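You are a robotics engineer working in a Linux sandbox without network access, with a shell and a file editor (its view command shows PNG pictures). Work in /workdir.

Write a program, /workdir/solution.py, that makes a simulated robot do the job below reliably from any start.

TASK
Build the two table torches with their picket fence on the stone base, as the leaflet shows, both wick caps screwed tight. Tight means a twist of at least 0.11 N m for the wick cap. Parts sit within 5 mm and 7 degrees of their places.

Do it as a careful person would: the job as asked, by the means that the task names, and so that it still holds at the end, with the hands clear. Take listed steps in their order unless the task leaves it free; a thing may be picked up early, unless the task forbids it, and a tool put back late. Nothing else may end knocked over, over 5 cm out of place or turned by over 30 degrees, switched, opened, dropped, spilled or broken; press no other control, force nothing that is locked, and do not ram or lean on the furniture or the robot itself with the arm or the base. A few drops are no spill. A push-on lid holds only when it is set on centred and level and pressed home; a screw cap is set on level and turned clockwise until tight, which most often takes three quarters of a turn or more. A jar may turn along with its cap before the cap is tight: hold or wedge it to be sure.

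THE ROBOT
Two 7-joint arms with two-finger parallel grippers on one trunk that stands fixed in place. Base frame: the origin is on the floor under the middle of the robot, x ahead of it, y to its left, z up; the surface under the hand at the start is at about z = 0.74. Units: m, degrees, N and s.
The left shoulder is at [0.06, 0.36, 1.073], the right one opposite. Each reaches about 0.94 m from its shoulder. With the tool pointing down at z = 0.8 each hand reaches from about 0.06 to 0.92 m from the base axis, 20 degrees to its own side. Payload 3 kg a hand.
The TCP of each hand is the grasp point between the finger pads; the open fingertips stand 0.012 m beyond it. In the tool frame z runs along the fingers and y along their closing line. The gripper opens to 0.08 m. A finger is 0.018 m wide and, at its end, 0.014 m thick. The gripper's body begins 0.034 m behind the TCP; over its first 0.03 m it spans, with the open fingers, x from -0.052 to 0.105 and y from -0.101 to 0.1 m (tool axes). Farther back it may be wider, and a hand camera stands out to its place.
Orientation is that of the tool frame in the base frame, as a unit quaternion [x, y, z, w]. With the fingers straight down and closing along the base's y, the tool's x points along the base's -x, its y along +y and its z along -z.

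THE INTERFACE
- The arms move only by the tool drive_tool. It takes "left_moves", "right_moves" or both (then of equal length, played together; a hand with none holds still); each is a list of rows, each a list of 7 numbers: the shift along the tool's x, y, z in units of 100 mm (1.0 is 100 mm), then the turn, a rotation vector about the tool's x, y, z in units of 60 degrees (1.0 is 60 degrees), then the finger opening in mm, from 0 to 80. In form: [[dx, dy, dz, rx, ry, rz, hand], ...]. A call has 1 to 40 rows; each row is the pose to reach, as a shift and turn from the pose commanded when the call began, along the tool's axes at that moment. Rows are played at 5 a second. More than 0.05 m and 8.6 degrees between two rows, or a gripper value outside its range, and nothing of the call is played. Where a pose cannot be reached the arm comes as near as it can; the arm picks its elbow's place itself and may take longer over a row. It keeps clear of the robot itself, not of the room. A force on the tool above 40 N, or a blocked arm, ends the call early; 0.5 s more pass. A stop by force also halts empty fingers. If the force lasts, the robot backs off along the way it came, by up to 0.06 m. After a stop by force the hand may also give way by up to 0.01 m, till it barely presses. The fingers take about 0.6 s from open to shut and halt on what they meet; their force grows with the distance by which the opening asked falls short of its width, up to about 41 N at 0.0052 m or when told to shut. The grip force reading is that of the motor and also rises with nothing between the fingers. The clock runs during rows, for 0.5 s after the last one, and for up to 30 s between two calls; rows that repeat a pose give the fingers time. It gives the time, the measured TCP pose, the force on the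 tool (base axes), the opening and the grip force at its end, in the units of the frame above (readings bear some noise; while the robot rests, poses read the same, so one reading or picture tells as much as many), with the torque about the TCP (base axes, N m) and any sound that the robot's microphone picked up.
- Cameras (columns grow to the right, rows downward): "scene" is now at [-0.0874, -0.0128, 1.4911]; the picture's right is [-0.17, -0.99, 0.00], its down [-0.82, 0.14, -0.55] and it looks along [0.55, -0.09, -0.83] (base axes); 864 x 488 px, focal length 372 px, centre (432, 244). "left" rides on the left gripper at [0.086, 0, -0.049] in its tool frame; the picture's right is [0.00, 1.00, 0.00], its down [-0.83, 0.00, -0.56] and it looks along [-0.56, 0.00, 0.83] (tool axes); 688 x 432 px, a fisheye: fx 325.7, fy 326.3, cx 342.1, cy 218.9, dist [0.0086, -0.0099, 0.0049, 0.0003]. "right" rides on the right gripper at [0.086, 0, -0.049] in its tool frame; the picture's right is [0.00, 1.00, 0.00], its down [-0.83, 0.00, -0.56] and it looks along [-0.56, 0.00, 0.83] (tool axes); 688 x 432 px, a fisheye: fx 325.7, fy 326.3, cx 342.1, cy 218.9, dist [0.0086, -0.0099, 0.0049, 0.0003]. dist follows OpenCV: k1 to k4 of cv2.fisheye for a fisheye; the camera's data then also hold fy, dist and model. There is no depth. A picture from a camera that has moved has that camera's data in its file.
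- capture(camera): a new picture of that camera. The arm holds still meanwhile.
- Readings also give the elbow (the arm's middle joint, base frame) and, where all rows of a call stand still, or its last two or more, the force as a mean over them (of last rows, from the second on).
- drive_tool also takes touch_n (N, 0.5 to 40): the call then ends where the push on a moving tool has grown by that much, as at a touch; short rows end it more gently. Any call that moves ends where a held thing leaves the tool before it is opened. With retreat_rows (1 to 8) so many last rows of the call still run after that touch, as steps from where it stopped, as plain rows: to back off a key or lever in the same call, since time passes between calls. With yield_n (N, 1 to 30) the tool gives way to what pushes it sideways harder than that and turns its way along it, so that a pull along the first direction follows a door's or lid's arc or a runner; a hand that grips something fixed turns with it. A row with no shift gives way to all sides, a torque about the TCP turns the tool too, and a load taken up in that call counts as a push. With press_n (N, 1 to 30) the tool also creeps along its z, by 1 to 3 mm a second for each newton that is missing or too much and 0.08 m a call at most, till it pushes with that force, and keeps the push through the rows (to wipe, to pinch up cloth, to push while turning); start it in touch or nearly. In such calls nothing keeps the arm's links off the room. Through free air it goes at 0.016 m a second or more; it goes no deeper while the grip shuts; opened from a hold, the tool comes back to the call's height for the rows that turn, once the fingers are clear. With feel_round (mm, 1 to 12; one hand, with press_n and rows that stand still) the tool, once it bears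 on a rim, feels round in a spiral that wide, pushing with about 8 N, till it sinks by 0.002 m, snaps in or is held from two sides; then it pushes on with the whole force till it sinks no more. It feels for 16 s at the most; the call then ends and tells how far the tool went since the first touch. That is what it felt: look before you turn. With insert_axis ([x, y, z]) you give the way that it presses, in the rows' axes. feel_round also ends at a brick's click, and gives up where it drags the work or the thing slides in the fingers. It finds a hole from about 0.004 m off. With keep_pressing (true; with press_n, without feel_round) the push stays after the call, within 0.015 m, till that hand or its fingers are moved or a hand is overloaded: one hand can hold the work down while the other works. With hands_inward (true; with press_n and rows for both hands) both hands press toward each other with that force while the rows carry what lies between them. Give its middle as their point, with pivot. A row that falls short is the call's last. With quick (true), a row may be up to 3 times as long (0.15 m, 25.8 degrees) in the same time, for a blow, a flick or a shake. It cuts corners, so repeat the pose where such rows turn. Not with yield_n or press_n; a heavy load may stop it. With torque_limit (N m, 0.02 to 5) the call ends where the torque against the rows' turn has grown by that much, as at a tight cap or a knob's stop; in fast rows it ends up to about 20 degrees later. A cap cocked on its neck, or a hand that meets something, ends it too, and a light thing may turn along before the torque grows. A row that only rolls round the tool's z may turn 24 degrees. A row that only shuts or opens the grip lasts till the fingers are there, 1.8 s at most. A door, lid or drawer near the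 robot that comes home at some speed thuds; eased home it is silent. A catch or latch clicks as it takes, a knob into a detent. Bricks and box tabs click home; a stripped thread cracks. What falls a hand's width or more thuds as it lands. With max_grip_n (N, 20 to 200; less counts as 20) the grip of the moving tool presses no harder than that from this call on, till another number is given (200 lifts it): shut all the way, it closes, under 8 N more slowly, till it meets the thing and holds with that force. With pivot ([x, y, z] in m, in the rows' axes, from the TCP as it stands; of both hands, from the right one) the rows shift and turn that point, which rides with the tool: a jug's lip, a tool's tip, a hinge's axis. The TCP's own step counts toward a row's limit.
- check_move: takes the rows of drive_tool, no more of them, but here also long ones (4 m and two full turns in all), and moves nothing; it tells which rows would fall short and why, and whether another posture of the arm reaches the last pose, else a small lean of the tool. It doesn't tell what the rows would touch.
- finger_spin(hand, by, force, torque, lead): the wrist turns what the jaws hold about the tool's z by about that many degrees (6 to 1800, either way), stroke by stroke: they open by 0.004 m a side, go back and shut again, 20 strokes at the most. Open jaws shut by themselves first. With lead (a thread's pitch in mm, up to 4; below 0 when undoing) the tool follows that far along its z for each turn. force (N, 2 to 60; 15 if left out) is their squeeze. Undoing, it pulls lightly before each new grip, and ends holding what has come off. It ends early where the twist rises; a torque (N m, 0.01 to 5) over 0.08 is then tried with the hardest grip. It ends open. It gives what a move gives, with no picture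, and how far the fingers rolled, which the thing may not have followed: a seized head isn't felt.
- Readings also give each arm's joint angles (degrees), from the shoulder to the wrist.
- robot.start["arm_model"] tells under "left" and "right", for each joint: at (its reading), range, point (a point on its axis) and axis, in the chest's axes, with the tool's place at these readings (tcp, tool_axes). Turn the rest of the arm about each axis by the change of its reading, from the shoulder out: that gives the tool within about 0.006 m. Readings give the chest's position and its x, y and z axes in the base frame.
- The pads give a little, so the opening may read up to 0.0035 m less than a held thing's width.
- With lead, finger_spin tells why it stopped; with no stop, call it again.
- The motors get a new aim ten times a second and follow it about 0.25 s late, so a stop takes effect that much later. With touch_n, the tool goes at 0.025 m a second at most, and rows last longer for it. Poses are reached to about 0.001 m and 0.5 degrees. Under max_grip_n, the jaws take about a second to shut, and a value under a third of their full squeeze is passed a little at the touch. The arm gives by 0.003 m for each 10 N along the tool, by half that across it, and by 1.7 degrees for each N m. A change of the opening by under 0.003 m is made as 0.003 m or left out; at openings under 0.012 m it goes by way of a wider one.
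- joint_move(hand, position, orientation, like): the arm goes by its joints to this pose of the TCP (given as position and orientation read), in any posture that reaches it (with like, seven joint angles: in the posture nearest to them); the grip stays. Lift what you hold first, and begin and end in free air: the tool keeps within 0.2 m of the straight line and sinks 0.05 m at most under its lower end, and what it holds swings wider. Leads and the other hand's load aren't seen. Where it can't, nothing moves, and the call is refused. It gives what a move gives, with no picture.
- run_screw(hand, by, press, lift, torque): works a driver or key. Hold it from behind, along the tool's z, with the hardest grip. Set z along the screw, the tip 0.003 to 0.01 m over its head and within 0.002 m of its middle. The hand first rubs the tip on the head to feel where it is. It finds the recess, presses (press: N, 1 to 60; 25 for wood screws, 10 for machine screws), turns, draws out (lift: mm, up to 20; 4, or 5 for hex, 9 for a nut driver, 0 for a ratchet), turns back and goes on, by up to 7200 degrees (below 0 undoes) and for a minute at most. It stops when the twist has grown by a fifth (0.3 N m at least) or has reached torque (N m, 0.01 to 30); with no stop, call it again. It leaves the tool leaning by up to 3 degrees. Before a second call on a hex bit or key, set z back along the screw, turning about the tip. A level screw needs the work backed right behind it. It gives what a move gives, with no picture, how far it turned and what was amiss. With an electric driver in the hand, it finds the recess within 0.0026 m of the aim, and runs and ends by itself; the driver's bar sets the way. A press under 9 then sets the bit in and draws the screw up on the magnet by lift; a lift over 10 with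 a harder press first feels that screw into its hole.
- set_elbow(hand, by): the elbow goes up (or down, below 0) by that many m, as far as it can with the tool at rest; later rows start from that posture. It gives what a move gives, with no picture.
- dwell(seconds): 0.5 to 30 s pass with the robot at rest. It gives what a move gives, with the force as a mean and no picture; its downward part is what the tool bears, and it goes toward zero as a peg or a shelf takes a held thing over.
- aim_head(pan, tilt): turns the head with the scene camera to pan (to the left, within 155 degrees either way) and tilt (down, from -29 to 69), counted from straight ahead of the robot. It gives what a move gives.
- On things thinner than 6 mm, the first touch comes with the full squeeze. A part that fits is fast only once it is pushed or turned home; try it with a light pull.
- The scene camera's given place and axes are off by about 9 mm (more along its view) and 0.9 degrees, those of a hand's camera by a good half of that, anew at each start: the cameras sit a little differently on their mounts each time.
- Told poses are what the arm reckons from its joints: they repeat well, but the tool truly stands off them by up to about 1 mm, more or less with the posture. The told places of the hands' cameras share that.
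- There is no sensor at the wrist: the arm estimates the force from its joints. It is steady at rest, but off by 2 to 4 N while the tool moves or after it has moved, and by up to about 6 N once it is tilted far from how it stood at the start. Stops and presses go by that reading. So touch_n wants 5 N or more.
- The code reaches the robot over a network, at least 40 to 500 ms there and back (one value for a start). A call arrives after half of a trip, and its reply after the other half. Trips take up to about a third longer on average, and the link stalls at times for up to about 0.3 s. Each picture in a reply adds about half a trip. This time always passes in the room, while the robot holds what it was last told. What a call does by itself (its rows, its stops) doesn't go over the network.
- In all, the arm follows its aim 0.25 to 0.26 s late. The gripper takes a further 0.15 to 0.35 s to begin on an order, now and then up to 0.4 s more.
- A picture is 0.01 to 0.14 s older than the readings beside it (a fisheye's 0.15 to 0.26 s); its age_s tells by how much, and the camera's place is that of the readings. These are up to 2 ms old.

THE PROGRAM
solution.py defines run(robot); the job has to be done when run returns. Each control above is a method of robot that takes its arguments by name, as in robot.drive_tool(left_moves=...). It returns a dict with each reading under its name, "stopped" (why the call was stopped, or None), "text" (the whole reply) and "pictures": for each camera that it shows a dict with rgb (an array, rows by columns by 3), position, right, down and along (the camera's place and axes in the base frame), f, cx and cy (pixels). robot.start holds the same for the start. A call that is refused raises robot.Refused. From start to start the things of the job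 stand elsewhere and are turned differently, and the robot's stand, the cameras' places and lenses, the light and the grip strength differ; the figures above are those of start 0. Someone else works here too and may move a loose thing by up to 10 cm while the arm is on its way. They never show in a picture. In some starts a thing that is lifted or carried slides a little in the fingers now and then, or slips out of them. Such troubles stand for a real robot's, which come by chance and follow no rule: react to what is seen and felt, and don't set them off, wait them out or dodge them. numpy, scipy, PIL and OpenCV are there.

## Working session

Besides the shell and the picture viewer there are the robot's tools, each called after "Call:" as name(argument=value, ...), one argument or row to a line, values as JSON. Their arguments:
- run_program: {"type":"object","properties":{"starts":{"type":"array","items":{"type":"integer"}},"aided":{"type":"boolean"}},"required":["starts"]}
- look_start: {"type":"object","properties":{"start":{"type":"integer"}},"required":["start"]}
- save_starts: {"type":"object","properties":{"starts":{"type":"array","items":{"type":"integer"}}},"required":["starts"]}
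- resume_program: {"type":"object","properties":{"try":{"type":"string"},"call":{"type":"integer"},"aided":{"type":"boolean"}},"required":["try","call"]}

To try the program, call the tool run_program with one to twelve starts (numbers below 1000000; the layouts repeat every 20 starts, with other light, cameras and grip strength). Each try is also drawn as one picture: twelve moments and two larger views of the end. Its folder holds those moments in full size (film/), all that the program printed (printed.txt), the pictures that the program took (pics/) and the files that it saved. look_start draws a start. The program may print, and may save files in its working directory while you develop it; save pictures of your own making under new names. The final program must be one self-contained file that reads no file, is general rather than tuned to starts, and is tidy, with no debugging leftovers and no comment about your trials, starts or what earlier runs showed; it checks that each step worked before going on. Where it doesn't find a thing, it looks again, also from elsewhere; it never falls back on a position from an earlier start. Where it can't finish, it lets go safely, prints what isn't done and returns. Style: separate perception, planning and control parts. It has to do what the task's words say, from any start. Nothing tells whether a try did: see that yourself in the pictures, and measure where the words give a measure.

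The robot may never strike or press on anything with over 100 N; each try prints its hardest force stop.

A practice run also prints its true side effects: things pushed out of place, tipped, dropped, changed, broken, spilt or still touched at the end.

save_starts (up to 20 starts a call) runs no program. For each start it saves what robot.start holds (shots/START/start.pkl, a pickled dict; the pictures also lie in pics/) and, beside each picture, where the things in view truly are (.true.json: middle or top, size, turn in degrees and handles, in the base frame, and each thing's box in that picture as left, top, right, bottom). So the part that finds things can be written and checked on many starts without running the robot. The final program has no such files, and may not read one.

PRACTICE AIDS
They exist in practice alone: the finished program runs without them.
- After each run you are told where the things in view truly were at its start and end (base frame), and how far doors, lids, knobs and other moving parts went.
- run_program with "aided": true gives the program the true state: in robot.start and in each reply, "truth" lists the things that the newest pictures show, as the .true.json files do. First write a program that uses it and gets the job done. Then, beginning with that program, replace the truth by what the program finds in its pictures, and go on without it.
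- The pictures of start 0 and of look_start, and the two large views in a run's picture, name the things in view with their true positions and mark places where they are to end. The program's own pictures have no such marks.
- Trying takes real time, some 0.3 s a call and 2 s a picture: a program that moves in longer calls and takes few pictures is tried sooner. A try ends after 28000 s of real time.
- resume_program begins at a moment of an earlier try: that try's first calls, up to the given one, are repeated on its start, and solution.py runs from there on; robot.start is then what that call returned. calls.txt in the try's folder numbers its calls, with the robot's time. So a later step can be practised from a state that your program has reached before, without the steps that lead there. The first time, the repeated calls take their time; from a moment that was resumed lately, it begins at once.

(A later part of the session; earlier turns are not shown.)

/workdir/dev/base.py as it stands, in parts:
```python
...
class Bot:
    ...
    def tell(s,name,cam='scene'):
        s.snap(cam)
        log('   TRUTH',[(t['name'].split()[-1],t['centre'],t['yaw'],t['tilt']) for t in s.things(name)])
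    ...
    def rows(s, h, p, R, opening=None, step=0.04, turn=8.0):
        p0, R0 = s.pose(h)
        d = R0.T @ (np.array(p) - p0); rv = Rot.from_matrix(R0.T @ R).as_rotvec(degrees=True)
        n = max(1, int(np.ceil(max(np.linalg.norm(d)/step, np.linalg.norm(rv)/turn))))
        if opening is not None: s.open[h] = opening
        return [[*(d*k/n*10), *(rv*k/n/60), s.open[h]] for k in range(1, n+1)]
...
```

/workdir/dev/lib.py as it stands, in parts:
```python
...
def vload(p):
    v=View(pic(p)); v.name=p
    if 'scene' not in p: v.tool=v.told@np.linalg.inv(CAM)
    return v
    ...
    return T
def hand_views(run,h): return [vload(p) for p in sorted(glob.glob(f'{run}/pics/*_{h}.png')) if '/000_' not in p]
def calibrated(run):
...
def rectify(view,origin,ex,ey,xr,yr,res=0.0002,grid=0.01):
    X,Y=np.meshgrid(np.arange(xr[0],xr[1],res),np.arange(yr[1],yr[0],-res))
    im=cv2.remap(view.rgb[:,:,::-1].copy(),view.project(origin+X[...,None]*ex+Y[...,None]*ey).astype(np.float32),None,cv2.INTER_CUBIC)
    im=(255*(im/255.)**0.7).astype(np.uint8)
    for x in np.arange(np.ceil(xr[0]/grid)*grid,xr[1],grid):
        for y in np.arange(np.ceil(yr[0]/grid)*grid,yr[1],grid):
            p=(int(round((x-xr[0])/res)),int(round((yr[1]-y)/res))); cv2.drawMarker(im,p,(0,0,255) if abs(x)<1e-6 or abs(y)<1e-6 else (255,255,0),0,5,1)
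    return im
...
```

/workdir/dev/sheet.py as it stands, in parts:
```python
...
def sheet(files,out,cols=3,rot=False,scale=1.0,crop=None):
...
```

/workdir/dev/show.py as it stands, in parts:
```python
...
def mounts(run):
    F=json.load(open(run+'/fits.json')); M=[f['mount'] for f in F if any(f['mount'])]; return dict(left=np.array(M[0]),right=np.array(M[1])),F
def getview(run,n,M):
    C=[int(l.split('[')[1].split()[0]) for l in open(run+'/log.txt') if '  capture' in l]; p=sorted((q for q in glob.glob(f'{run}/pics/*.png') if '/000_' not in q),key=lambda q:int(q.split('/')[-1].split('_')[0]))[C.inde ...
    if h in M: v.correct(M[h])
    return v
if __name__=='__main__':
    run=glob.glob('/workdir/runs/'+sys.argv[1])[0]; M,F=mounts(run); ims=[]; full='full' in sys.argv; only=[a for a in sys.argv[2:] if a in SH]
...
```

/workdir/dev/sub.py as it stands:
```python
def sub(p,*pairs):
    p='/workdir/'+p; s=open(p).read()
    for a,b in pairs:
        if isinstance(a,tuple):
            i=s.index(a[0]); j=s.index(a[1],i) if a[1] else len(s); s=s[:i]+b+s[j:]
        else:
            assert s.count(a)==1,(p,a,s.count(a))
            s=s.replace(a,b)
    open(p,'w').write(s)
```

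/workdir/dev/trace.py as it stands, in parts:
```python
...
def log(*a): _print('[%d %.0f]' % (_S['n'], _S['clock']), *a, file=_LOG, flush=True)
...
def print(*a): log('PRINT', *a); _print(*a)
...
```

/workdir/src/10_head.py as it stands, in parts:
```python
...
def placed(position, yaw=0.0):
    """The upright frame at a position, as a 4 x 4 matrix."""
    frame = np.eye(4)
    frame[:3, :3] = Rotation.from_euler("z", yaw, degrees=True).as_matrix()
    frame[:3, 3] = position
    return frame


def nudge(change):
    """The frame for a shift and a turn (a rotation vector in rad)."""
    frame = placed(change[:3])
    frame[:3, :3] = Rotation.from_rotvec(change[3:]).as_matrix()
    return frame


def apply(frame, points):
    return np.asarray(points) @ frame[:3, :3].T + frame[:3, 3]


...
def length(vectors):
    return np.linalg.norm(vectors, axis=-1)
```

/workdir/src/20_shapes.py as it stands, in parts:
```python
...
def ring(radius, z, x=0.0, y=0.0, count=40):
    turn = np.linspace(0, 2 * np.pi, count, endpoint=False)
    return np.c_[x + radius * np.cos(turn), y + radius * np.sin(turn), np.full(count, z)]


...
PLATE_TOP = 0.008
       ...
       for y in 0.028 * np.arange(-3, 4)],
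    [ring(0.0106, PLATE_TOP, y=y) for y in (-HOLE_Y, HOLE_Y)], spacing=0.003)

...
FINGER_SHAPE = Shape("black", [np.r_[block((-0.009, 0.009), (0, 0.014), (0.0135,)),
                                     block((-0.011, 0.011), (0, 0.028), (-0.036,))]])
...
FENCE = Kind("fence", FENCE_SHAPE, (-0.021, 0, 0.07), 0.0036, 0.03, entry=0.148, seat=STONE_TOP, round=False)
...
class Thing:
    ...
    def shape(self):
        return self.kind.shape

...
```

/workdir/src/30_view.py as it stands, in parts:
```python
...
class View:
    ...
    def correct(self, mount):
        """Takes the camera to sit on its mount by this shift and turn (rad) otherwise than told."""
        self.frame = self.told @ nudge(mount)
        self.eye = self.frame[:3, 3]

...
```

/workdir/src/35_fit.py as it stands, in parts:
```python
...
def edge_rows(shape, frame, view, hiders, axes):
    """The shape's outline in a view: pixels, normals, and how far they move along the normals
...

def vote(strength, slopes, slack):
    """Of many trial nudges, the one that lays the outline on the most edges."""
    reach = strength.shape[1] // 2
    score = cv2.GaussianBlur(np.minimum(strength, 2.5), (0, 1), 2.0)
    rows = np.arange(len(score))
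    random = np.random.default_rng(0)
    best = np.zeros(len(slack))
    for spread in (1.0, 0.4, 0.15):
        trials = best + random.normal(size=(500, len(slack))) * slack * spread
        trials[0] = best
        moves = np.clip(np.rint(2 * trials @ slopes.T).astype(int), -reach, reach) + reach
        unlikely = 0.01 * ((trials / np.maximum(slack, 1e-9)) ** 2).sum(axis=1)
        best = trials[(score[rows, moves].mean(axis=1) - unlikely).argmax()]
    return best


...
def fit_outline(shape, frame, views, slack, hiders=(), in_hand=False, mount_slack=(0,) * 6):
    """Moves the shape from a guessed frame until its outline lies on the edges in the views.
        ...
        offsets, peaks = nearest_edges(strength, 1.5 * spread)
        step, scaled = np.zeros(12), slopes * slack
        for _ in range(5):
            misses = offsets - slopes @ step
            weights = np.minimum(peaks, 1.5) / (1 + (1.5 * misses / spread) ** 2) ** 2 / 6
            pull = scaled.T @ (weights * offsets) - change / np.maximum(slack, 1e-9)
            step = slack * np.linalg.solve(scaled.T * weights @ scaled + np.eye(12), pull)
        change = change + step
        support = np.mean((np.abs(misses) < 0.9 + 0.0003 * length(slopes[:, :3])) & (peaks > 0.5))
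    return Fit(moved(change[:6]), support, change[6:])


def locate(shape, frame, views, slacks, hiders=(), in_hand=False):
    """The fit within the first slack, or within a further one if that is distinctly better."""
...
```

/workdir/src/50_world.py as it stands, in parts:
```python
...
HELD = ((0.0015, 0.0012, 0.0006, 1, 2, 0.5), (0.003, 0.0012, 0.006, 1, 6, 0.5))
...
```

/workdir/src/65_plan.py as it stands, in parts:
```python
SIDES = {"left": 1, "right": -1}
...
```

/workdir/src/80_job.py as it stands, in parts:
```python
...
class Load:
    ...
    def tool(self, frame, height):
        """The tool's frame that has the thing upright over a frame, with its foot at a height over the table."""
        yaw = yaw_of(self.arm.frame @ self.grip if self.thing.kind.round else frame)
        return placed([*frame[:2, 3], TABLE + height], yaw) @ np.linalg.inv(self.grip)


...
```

View /workdir/view/a.png

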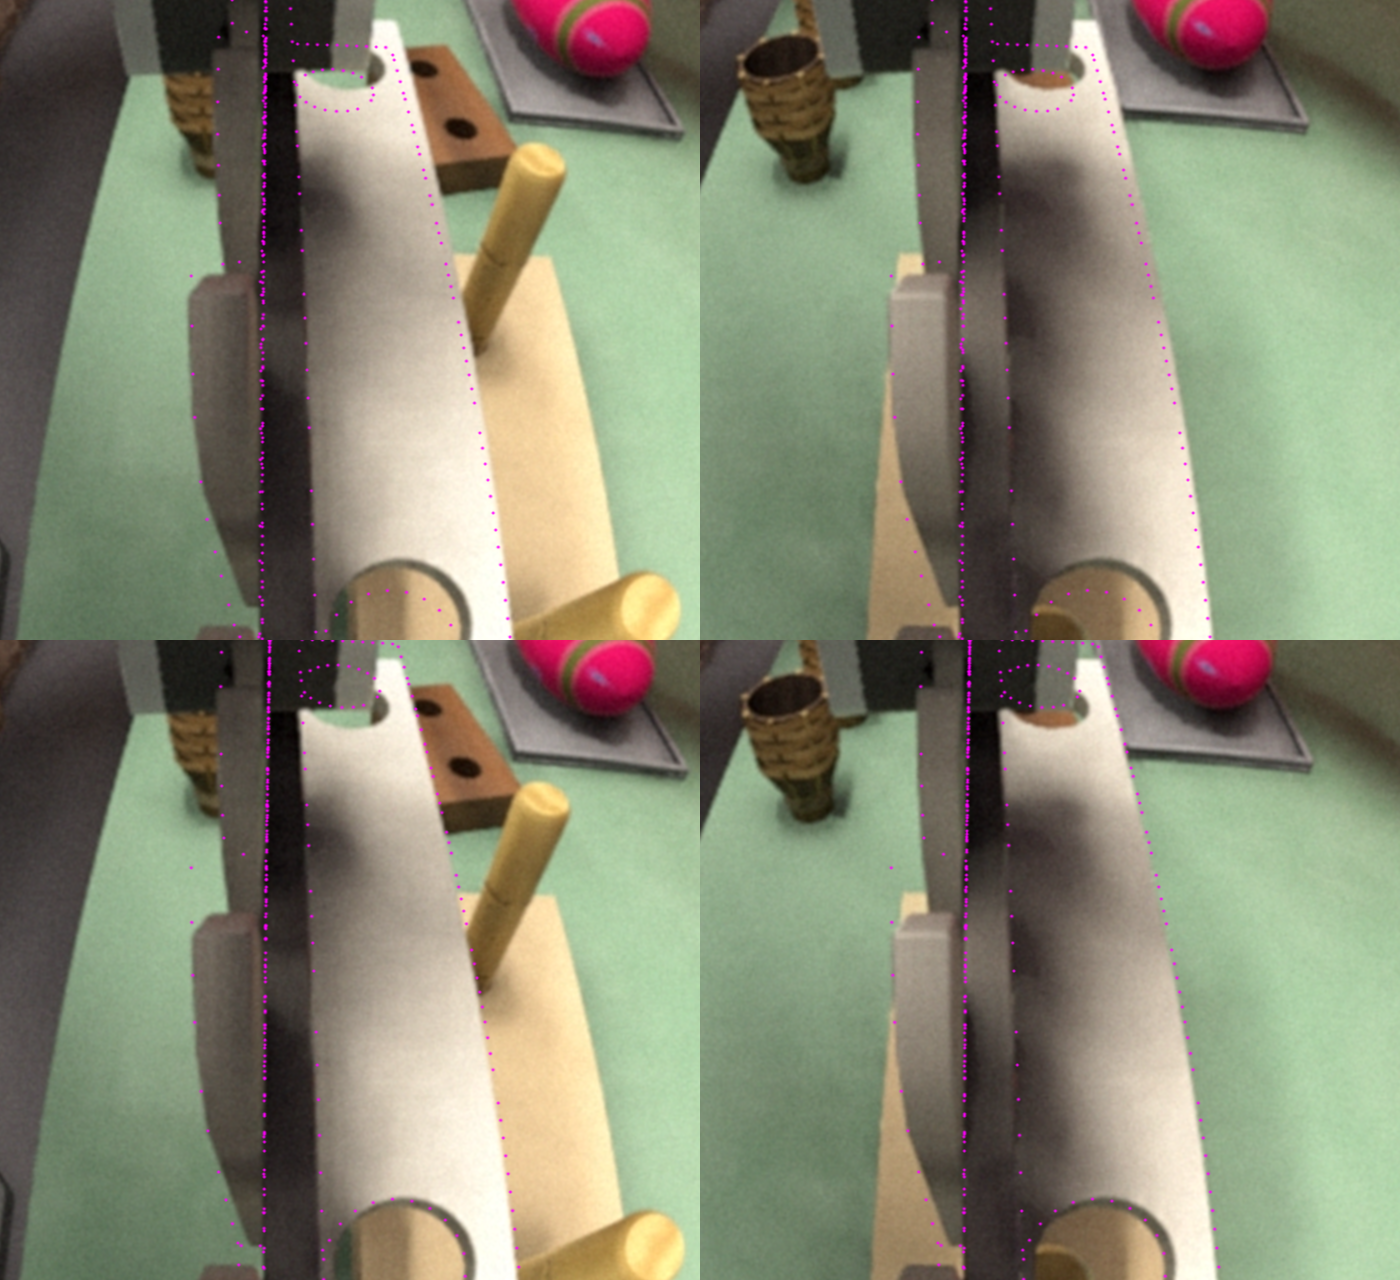

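```bash
cd /workdir; grep -H "fit fence HELD" runs/020*/log.txt runs/017*/log.txt | sed 's/runs.//; s/.log.txt:/ /; s/ at .* by / by /; s/  */ /g; s/fit fence HELD n2//' | awk '!/118/ || ++c<3' | cut -c1-130; grep -H "# insert" runs/020*/log.txt | sed 's/runs.020_//; s/.log.txt:/ /' | awk '{print $1,$6,$8}' | tr -d "'()," | awk '{a[$1]=a[$1]" "$2":"$3} END{for(k in a)print k,a[k]}'; cat dev/held.py
```

```text
020_start100 [77 155]  sup 0.95 by [-0.1 -0.2 -0. ] [ 0.7 0.3 -0.1] 
020_start101 [78 169]  sup 0.87 by [ 0.1 -0.4 -0.7] [ 0.1 1. -0.1] 
020_start101 [78 169]  sup 0.92 by [ 1.3 -0.1 -2.5] [ 0. 0.1 -0.3] 
020_start101 [85 179]  sup 0.91 by [ 0.5 0.2 -0.5] [-0. 0.5 -0.1] 
020_start104 [93 222]  sup 0.95 by [ 2.5 -0.4 -0.1] [1. 0.9 0.4] 
020_start105 [78 152]  sup 0.95 by [ 0.1 0.5 -0.1] [ 0.6 -0. 0. ] 
020_start112 [78 180]  sup 0.79 by [-1.8 -0.1 -0.5] [-0.1 1.4 0.1] 
020_start112 [78 180]  sup 0.93 by [-2.3 -0.1 -4.7] [ 0.3 -0.6 0.2] 
020_start117 [108 276]  sup 0.91 by [-2.8 -1.3 -0.1] [-0.6 0.4 0.1] 
020_start118 [108 215]  sup 0.65 by [ 0.1 1.3 -0.2] [-0.8 3.8 -0.2] 
020_start118 [108 215]  sup 0.81 by [-0.4 1. -7.8] [-1.2 0.4 -0.1] 
017_start10 [76 148]  sup 0.79 by [-0.7 -0.2 -0.5] [-0.5 1. -0.2] ERR [-1.3 0.6 0.3] tilt 0
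017_start10 [76 148]  sup 0.89 by [-0.2 -0.6 -3.4] [ 0. -0. 0.1] ERR [-1.9 0.4 3. ] tilt 0
017_start10 [83 158]  sup 0.90 by [ 0.3 -0. 0. ] [-0. -0. 0.] ERR [-1.7 -0.1 3.3] tilt 0
017_start10 [83 158]  sup 0.89 by [ 0.3 -0. 0.1] [-0. -0. 0.] ERR [-1.7 -0.1 3.3] tilt 0
017_start18 [79 152]  sup 0.92 by [ 0.9 -1.8 -0. ] [ 0.5 0.5 -0. ] ERR [ 1.9 -0.8 0.6] tilt 0
017_start18 [81 155] fit fence HELD n1 sup 0.94 by [ 0.1 -0.1 -0.1] [ 0.1 -0. -0.1] ERR [ 1.2 -1.5 -0.1] tilt 0
017_start18 [124 238]  sup 0.94 by [ 0.9 -1.6 0.1] [0.6 0.2 0.4] ERR [ 1.5 -0.5 -0.1] tilt 0
017_start18 [126 240] fit fence HELD n1 sup 0.95 by [-0.5 -0.5 0. ] [-0.1 0.2 -0.1] ERR [ 1.3 -0.4 0.6] tilt 0
017_start18 [169 323]  sup 0.95 by [ 0.9 -1.6 -0. ] [0.9 0.5 0.4] ERR [ 1.3 -0.3 0.3] tilt 0
017_start18 [171 326] fit fence HELD n1 sup 0.94 by [ 0. -0.5 0.1] [ 0.2 -0.2 -0.1] ERR [ 1.2 -1.5 0.2] tilt 0
017_start3 [78 141]  sup 0.88 by [ 0.3 0.3 -0.1] [-0.7 0.6 -0.2] ERR [-0.3 0.6 0.5] tilt 0
017_start3 [78 141]  sup 0.79 by [ 0.3 0.3 -0.3] [-0.8 0.6 -0.3] ERR [-0.3 0.7 0.7] tilt 0
017_start4 [144 270]  sup 0.89 by [-0.1 2.7 -0.1] [ 0.6 1.1 -0.2] ERR [-2.6 -0.7 0.5] tilt 1
017_start4 [144 270]  sup 0.87 by [ 0.3 2.7 -0.8] [ 0.5 0.8 -0.2] ERR [-2.6 -0.9 1.2] tilt 1
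017_start5 [78 137]  sup 0.88 by [-0.6 2. 0. ] [ 0.5 0.8 -0. ] ERR [-1.9 1.7 0.6] tilt 0
017_start5 [78 137]  sup 0.89 by [ 0.4 2.1 -0.9] [ 0.4 0. -0.2] ERR [-2. 1.2 1.5] tilt 0
start118  cane:-1.0 cane:0.8
start109  cane:-0.0
start100  cane:0.2 cane:-0.1 fence:-0.2 basket:0.1
start101  cane:0.1 cane:0.2 fence:2.2 basket:0.4 basket:0.4 canister:1.3 canister:1.1 cap:0.6 cap:1.5
start112  cane:-0.0 cane:-0.3 fence:6.0 basket:1.3 basket:1.0 canister:2.0 canister:2.0 cap:-0.4 cap:0.3
start104  cane:0.1 cane:0.1 fence:4.9 basket:1.0 basket:0.8 canister:1.4
start105  cane:0.6 cane:2.4 fence:0.4 basket:0.6 basket:0.5 canister:1.0 canister:1.2 cap:0.4 cap:0.2
start117  cane:0.1 cane:0.0 fence:0.3 basket:1.0 basket:0.6 canister:1.3 canister:0.8 cap:0.3 cap:0.2
import sys,glob,re
for run in sum((sorted(glob.glob('/workdir/runs/'+r)) for r in sys.argv[1:]),[]):
    out={}
    for l in open(run+'/log.txt'):
        m=re.match(r'\[(\d+) \d+\]\s+fit (\w+) HELD n\d sup (\S+) .* by \[([^]]*)\] \[([^]]*)\]',l)
        if m:
            d=[float(x) for x in m[4].split()]; r=[float(x) for x in m[5].split()]
            out.setdefault((m[1],m[2]),[]).append('%s(%.0f,%.0f,%.0f|%.0f)'%(m[3][1:],*d,r[1]))
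    print(run.split('/')[-1],'; '.join('%s %s %s'%(k[0],k[1][:4],' '.join(dict.fromkeys(v))) for k,v in out.items()))
```

```bash
cd /workdir/dev; cat > v2.py <<'E'
from show import *
ims=[]
for r,n,k in (('020_start112',78,0),('020_start105',78,0),('020_start101',78,0)):
    run='/workdir/runs/'+r; M,F=mounts(run)
    f=[f for f in F if f['n']==n and f['held']][k]
    W=np.array(f['frame']); v=getview(run,n,M)
    im=cv2.resize(v.rgb[:,:,::-1],None,fx=2.6,fy=2.6,interpolation=cv2.INTER_CUBIC); im=(255*(im/255.)**.7).astype(np.uint8)
    px=(edge_rows(FENCE.shape,W,v,(),W)[0]+.5)*2.6-.5
    for x,y in px: cv2.circle(im,(int(x*16),int(y*16)),16,(255,0,255),-1,cv2.LINE_AA,4)
    c=int(np.median(px[:,0])*.5+px[:,0].mean()*.5); ims.append(im[:950,c-250:c+250][::-1,::-1])
cv2.imwrite('/workdir/view/a.png',np.hstack(ims))
E
python3 v2.py
```

```text
(no output)
```

View /workdir/view/a.png

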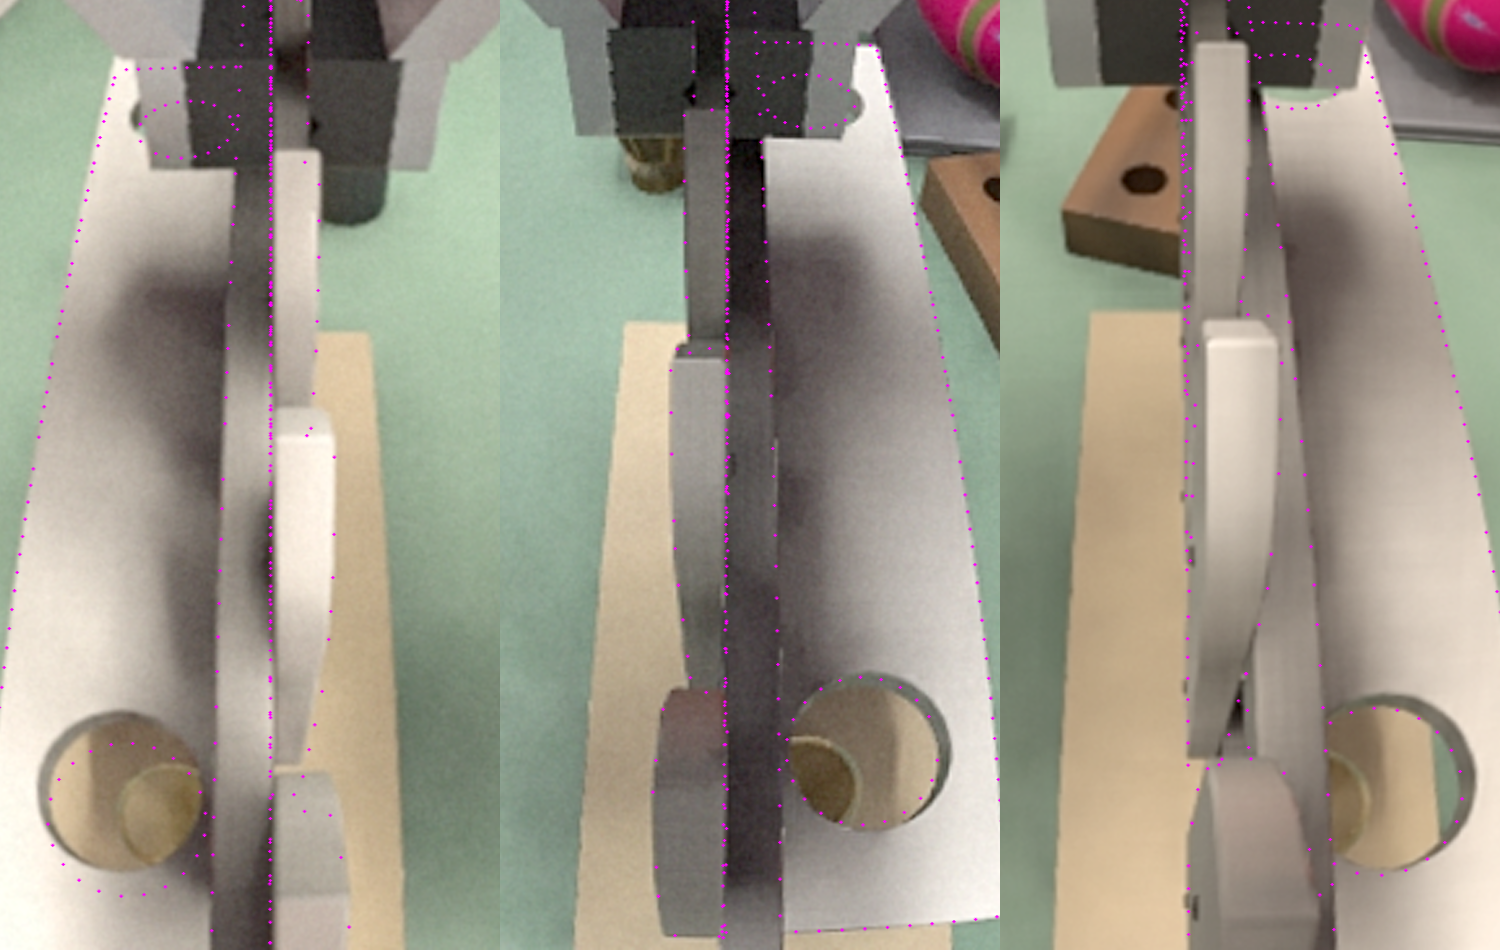

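```bash
cd /workdir/dev; cat > replay.py <<'E'
# held fits of earlier runs: (run, n, name, views, first guess)
from show import *
import re
def nums(s): return np.array([float(x) for x in s.split()])
def held_cases(pat,only=None):
  for run in sum((sorted(glob.glob('/workdir/runs/'+p)) for p in pat),[]):
    M,F=mounts(run); F=[f for f in F if f['held']]; i=0; caps=[]; seen=set(); w=0; fresh=True
    for l in open(run+'/log.txt'):
        n=int(l[1:].split()[0]) if l[0]=='[' else 0
        if '  capture' in l: caps.append(n)
        if m:=re.search(r' w=(\S+)',l): w=float(m[1])/1000; fresh|=w>.0545 or (' T ' in l and w>.025 and 'stop' not in l and False)
        if '# transfer' in l: fresh=True
        if m:=re.match(r'.*fit (\w+) HELD n(\d) .* by \[([^]]*)\] \[([^]]*)\](?: ERR \[([^]]*)\])?',l):
            f=F[i]; i+=1
            if not fresh: continue
            fresh=False
            if only and m[1] not in only: continue
            V=[getview(run,c,M) for c in caps[-int(m[2]):]]
            for v in V: v.hiders=[(FINGER_SHAPE,v.tool@placed((0,0,0),y)@placed((0,w/2,0))) for y in (0,180)]
            W=np.array(f['frame']); g=np.linalg.inv(nudge(np.r_[nums(m[3])/1000,np.radians(nums(m[4]))]))@np.linalg.inv(V[-1].tool)@W
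            yield run.split('/')[-1],n,m[1],V,g
def delta(f,g):
    d=f@np.linalg.inv(g); return np.r_[d[:3,3]*1000,Rotation.from_matrix(d[:3,:3]).as_rotvec(degrees=True)]
def crop(v,shape,W,s=1.6,w=170):
    im=cv2.resize(v.rgb[:,:,::-1],None,fx=s,fy=s,interpolation=cv2.INTER_CUBIC); im=(255*(im/255.)**.7).astype(np.uint8)
    px=(edge_rows(shape,W,v,(),W)[0]+.5)*s-.5
    for x,y in px: cv2.circle(im,(int(x*16),int(y*16)),14,(255,0,255),-1,cv2.LINE_AA,4)
    c=int((px[:,0].min()+px[:,0].max())/2); return im[:int(365*s),c-w:c+w][::-1,::-1].copy()
if __name__=='__main__':
    np.set_printoptions(precision=1); ims=[]
    for run,n,name,V,g in held_cases(sys.argv[2:],sys.argv[1].split(',')):
        fs=[fit_outline(SH[name],g,V,s,in_hand=True) for s in HELD]; f=locate(SH[name],g,V,HELD,in_hand=True)
        print(run,n,name,*['%.2f %s'%(q.support,delta(q.frame,g)) for q in fs],'->',int(np.allclose(f.frame,fs[-1].frame)))
        ims.append(crop(V[-1],SH[name],V[-1].tool@f.frame,1.3,125))
    sheet(ims,'/workdir/view/a.png',cols=6)
E
python3 - <<'E'
from sub import sub
sub('src/20_shapes.py',('[ring(0.0106, PLATE_TOP, y=y)','[ring(0.0112, PLATE_TOP, y=y)'))
sub('src/35_fit.py',
('def vote(strength, slopes, slack):','''def worth(rows):
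    """Weights that sum to 1, and favour the outline's points that tell what few others tell."""
    leverage = (rows * np.linalg.solve(rows.T @ rows + np.eye(rows.shape[1]), rows.T).T).sum(axis=1)
    return leverage / leverage.sum()


def vote(strength, slopes, slack):'''),
('rows = np.arange(len(score))\n','rows, weights = np.arange(len(score)), worth(slopes * slack)\n'),
('score[rows, moves].mean(axis=1)','score[rows, moves] @ weights'),
('support = np.mean((np.abs(misses) < 0.9 + 0.0003 * length(slopes[:, :3])) & (peaks > 0.5))','support = worth(scaled) @ ((np.abs(misses) < 0.9 + 0.0003 * length(slopes[:, :3])) & (peaks > 0.5))'))
E
python3 replay.py fence '017*' '020*'
```

```text
017_start10 76 fence 0.85 [-1.  -0.2 -0.2 -0.6  0.6 -0.1] 0.81 [-0.5 -0.6 -3.2  0.1  0.1  0.1] -> 0
017_start18 79 fence 0.78 [ 0.3 -1.6  0.2  0.7  0.2 -0.1] 0.83 [ 0.2 -1.5  1.3  1.   0.3 -0.1] -> 0
017_start18 124 fence 0.89 [ 0.  -1.5 -0.1  0.6  0.1  0.4] 0.82 [-0.1 -1.5  1.1  0.8  0.1  0.3] -> 0
017_start18 169 fence 0.88 [ 0.8 -1.4 -0.   1.1 -0.   0.3] 0.88 [ 0.8 -1.4 -0.1  1.1 -0.   0.3] -> 0
017_start3 78 fence 0.93 [ 0.2  0.4 -0.2 -0.8 -0.1 -0.1] 0.95 [ 0.3  0.4 -0.3 -0.8 -0.1 -0.1] -> 0
017_start4 144 fence 0.45 [-0.7 -0.9  0.3 -2.1  0.7 -0.1] 0.62 [-1.9 -1.2  9.1  0.   1.7  0.2] -> 1
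017_start5 78 fence 0.93 [ 0.2  1.9 -0.1  0.6  0.1 -0. ] 0.91 [ 0.2  1.8 -0.1  0.5  0.1 -0. ] -> 0
020_start100 77 fence 0.96 [-0.1 -0.3 -0.1  0.7  0.1 -0.1] 0.89 [ 0.  -0.2 -0.9  0.6 -0.1 -0.2] -> 0
020_start101 78 fence 0.76 [-0.1 -0.3 -0.8  0.   0.9 -0.2] 0.82 [ 0.2 -0.1 -2.7 -0.1 -0.1 -0.3] -> 0
020_start104 93 fence 0.94 [ 2.6 -0.4 -0.2  0.8  0.2  0.3] 0.87 [ 3.  -0.2 -1.4  0.6  0.   0.2] -> 0
020_start105 78 fence 0.91 [ 0.2  0.5 -0.3  0.7 -0.1  0. ] 0.91 [ 0.3  0.5 -0.6  0.6 -0.2  0. ] -> 0
020_start112 78 fence 0.74 [-3.5 -0.2 -0.8 -0.2  0.7  0. ] 0.80 [-4.2 -0.2 -4.1  0.4  0.   0.1] -> 0
020_start117 108 fence 0.74 [-2.8 -1.2 -0.2 -0.5  0.5  0.1] 0.85 [-3.1 -1.2 -0.9 -0.4  0.2  0.1] -> 1
020_start118 108 fence 0.82 [-0.7  1.6 -0.2  1.   0.5 -0.1] 0.72 [ 0.8  1.2 -6.8 -1.1  0.  -0.2] -> 0
020_start118 190 fence 0.87 [-0.1  1.4 -0.3  1.1  0.4 -0.2] 0.76 [ 0.3  1.3 -3.9  0.  -0.1 -0.4] -> 0
020_start118 272 fence 0.91 [-0.1  1.5 -0.2  0.8  0.2  0.3] 0.75 [ 0.9  0.9 -7.1 -1.5 -0.   0.2] -> 0
```

View /workdir/view/a.png

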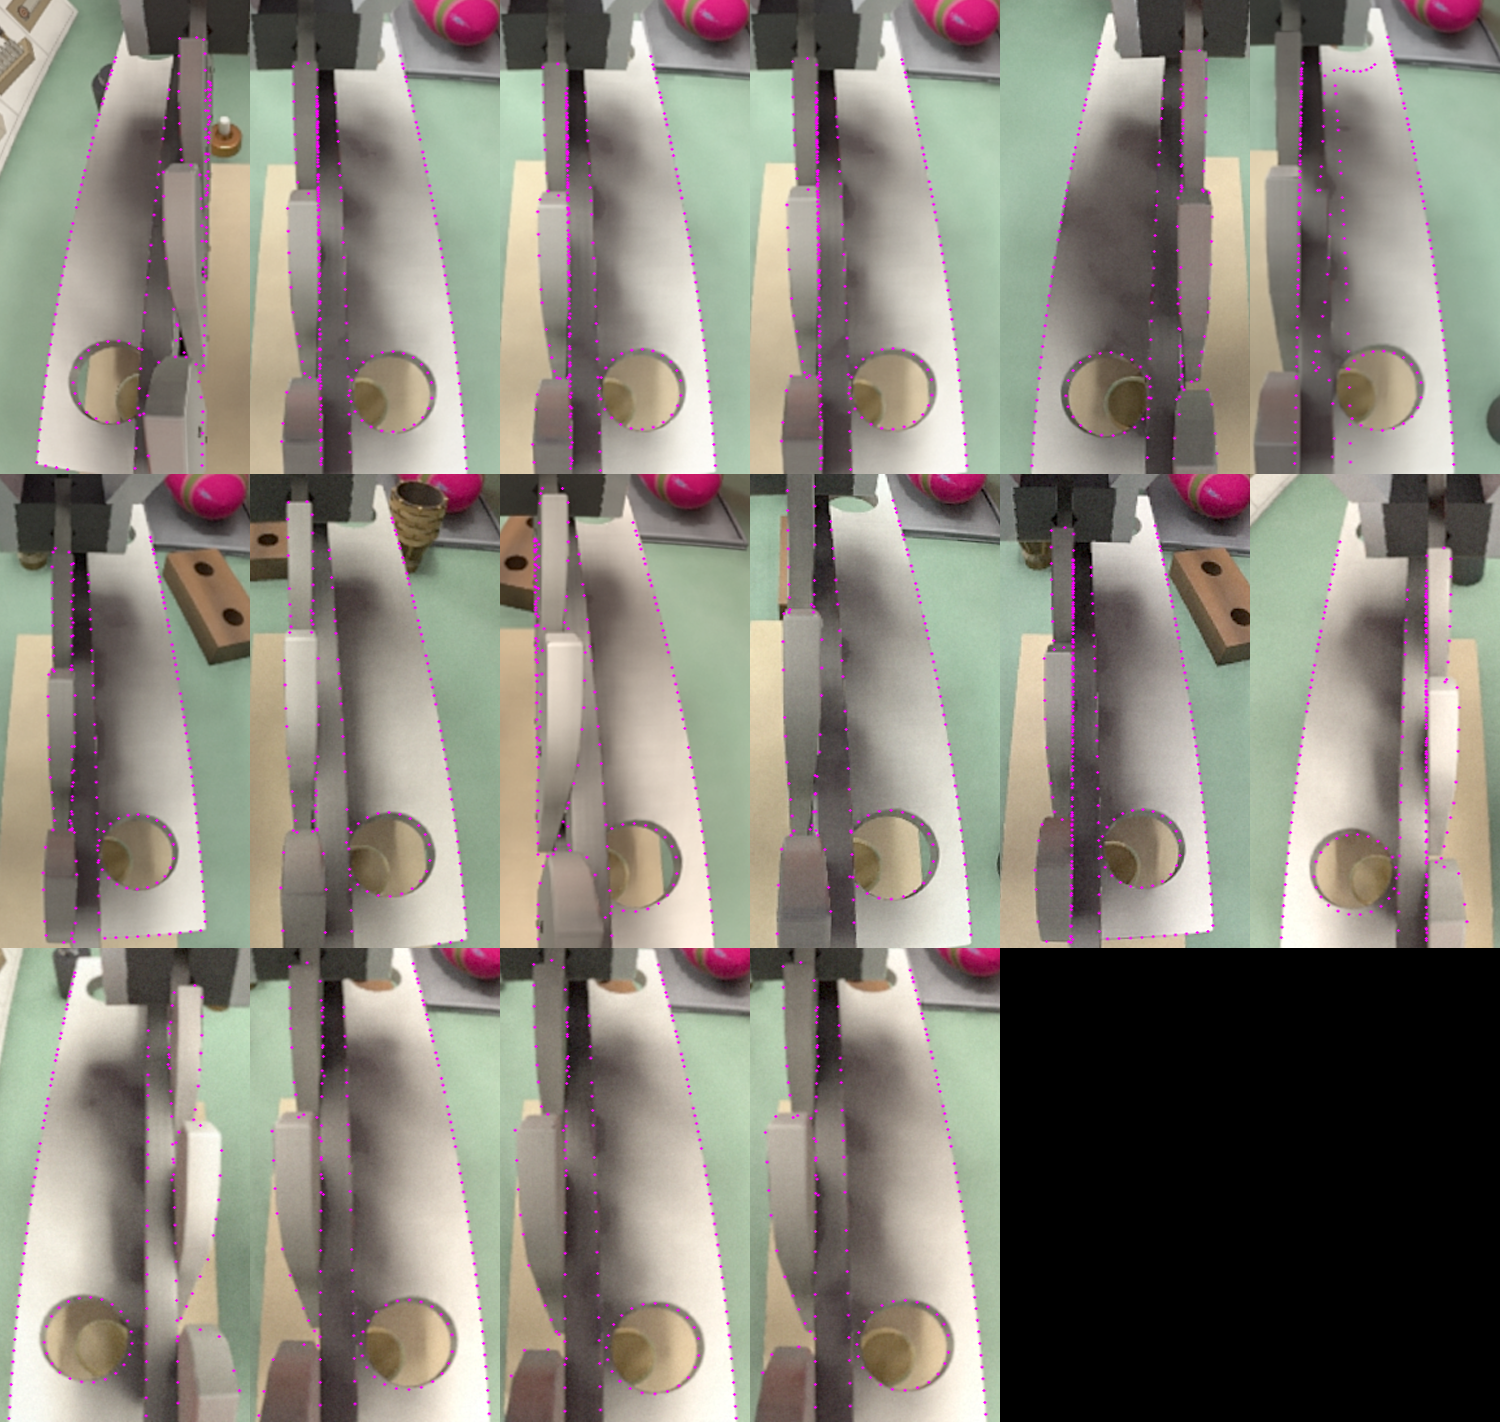

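```bash
cd /workdir/dev; cat > v3.py <<'E'
from replay import *
ims=[]
for r,h in (('020_start112','left'),('020_start105','right'),('020_start118','left')):
    run='/workdir/runs/'+r; M,F=mounts(run); p=sorted(glob.glob(f'{run}/pics/*_{h}.png'))[2]; v=vload(p); v.correct(M[h]); s=2.6
    im=cv2.resize(v.rgb[:,:,::-1],None,fx=s,fy=s,interpolation=cv2.INTER_CUBIC); im=(255*(im/255.)**.6).astype(np.uint8)
    for y in (0,180):
        W=v.tool@placed((0,0,0),y)@placed((0,.04,0)); px=(edge_rows(FINGER_SHAPE,W,v,(),W)[0]+.5)*s-.5
        for x,y in px: cv2.circle(im,(int(x*16),int(y*16)),14,(255,0,255),-1,cv2.LINE_AA,4)
    ims.append(im[int(270*s):,int(60*s):int(630*s)])
cv2.imwrite('/workdir/view/a.png',np.vstack(ims))
E
python3 v3.py
```

```text
(no output)
```

View /workdir/view/a.png

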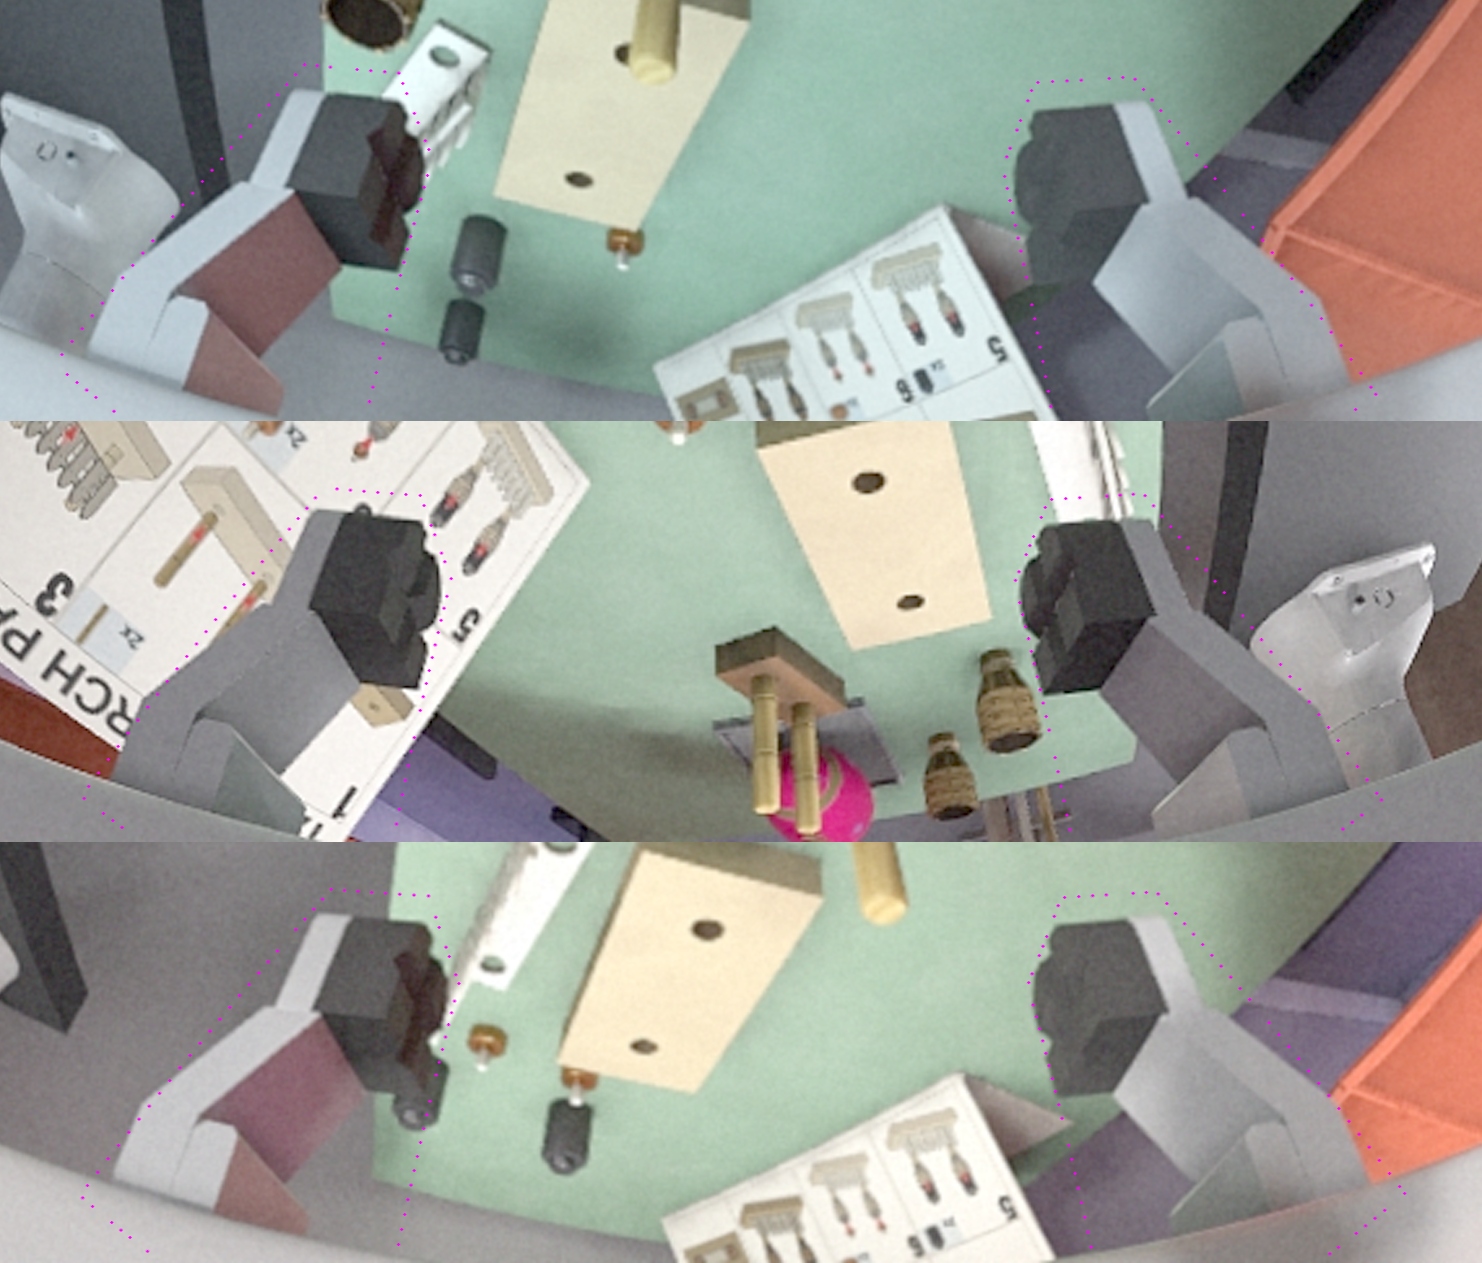

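```bash
cd /workdir/dev; cat > v3.py <<'E'
from replay import *
def tours():
  for run in sorted(glob.glob('/workdir/runs/01[679]*')+glob.glob('/workdir/runs/020*')):
    M,F=mounts(run)
    for h in SIDES:
        V=[vload(p) for p in [p for p in sorted(glob.glob(f'{run}/pics/*_{h}.png')) if '/000_' not in p][:5]]
        for v in V: v.correct(M[h])
        yield run,h,V,M[h]
if __name__=='__main__':
  A=[]
  for run,h,V,m in tours():
    for s in (1,-1):
        v=V[2]; T=v.tool
        A.append(np.mean([rectify(v,apply(v.tool,(.0088,s*.04,0)),s*v.tool[:3,1],v.tool[:3,2],(-.008,.035),(-.04,.018),res=.00007,grid=1) for v in V],axis=0))
  A=np.array(A); print(A.shape); ims=[A.mean(0),A[0],A[11]]
  out=[]
  for im in ims:
    im=im.astype(np.uint8).copy()
    for y in np.arange(-.005,.035,.005):
        for z in np.arange(-.035,.018,.005): cv2.drawMarker(im,(int((y+.008)/.00007),int((.018-z)/.00007)),(0,0,255) if abs(y)<1e-6 or abs(z)<1e-6 else (255,255,0),0,7,1)
    out.append(im)
  cv2.imwrite('/workdir/view/a.png',np.hstack(out))
E
python3 v3.py
```

```text
(84, 829, 615, 3)
```

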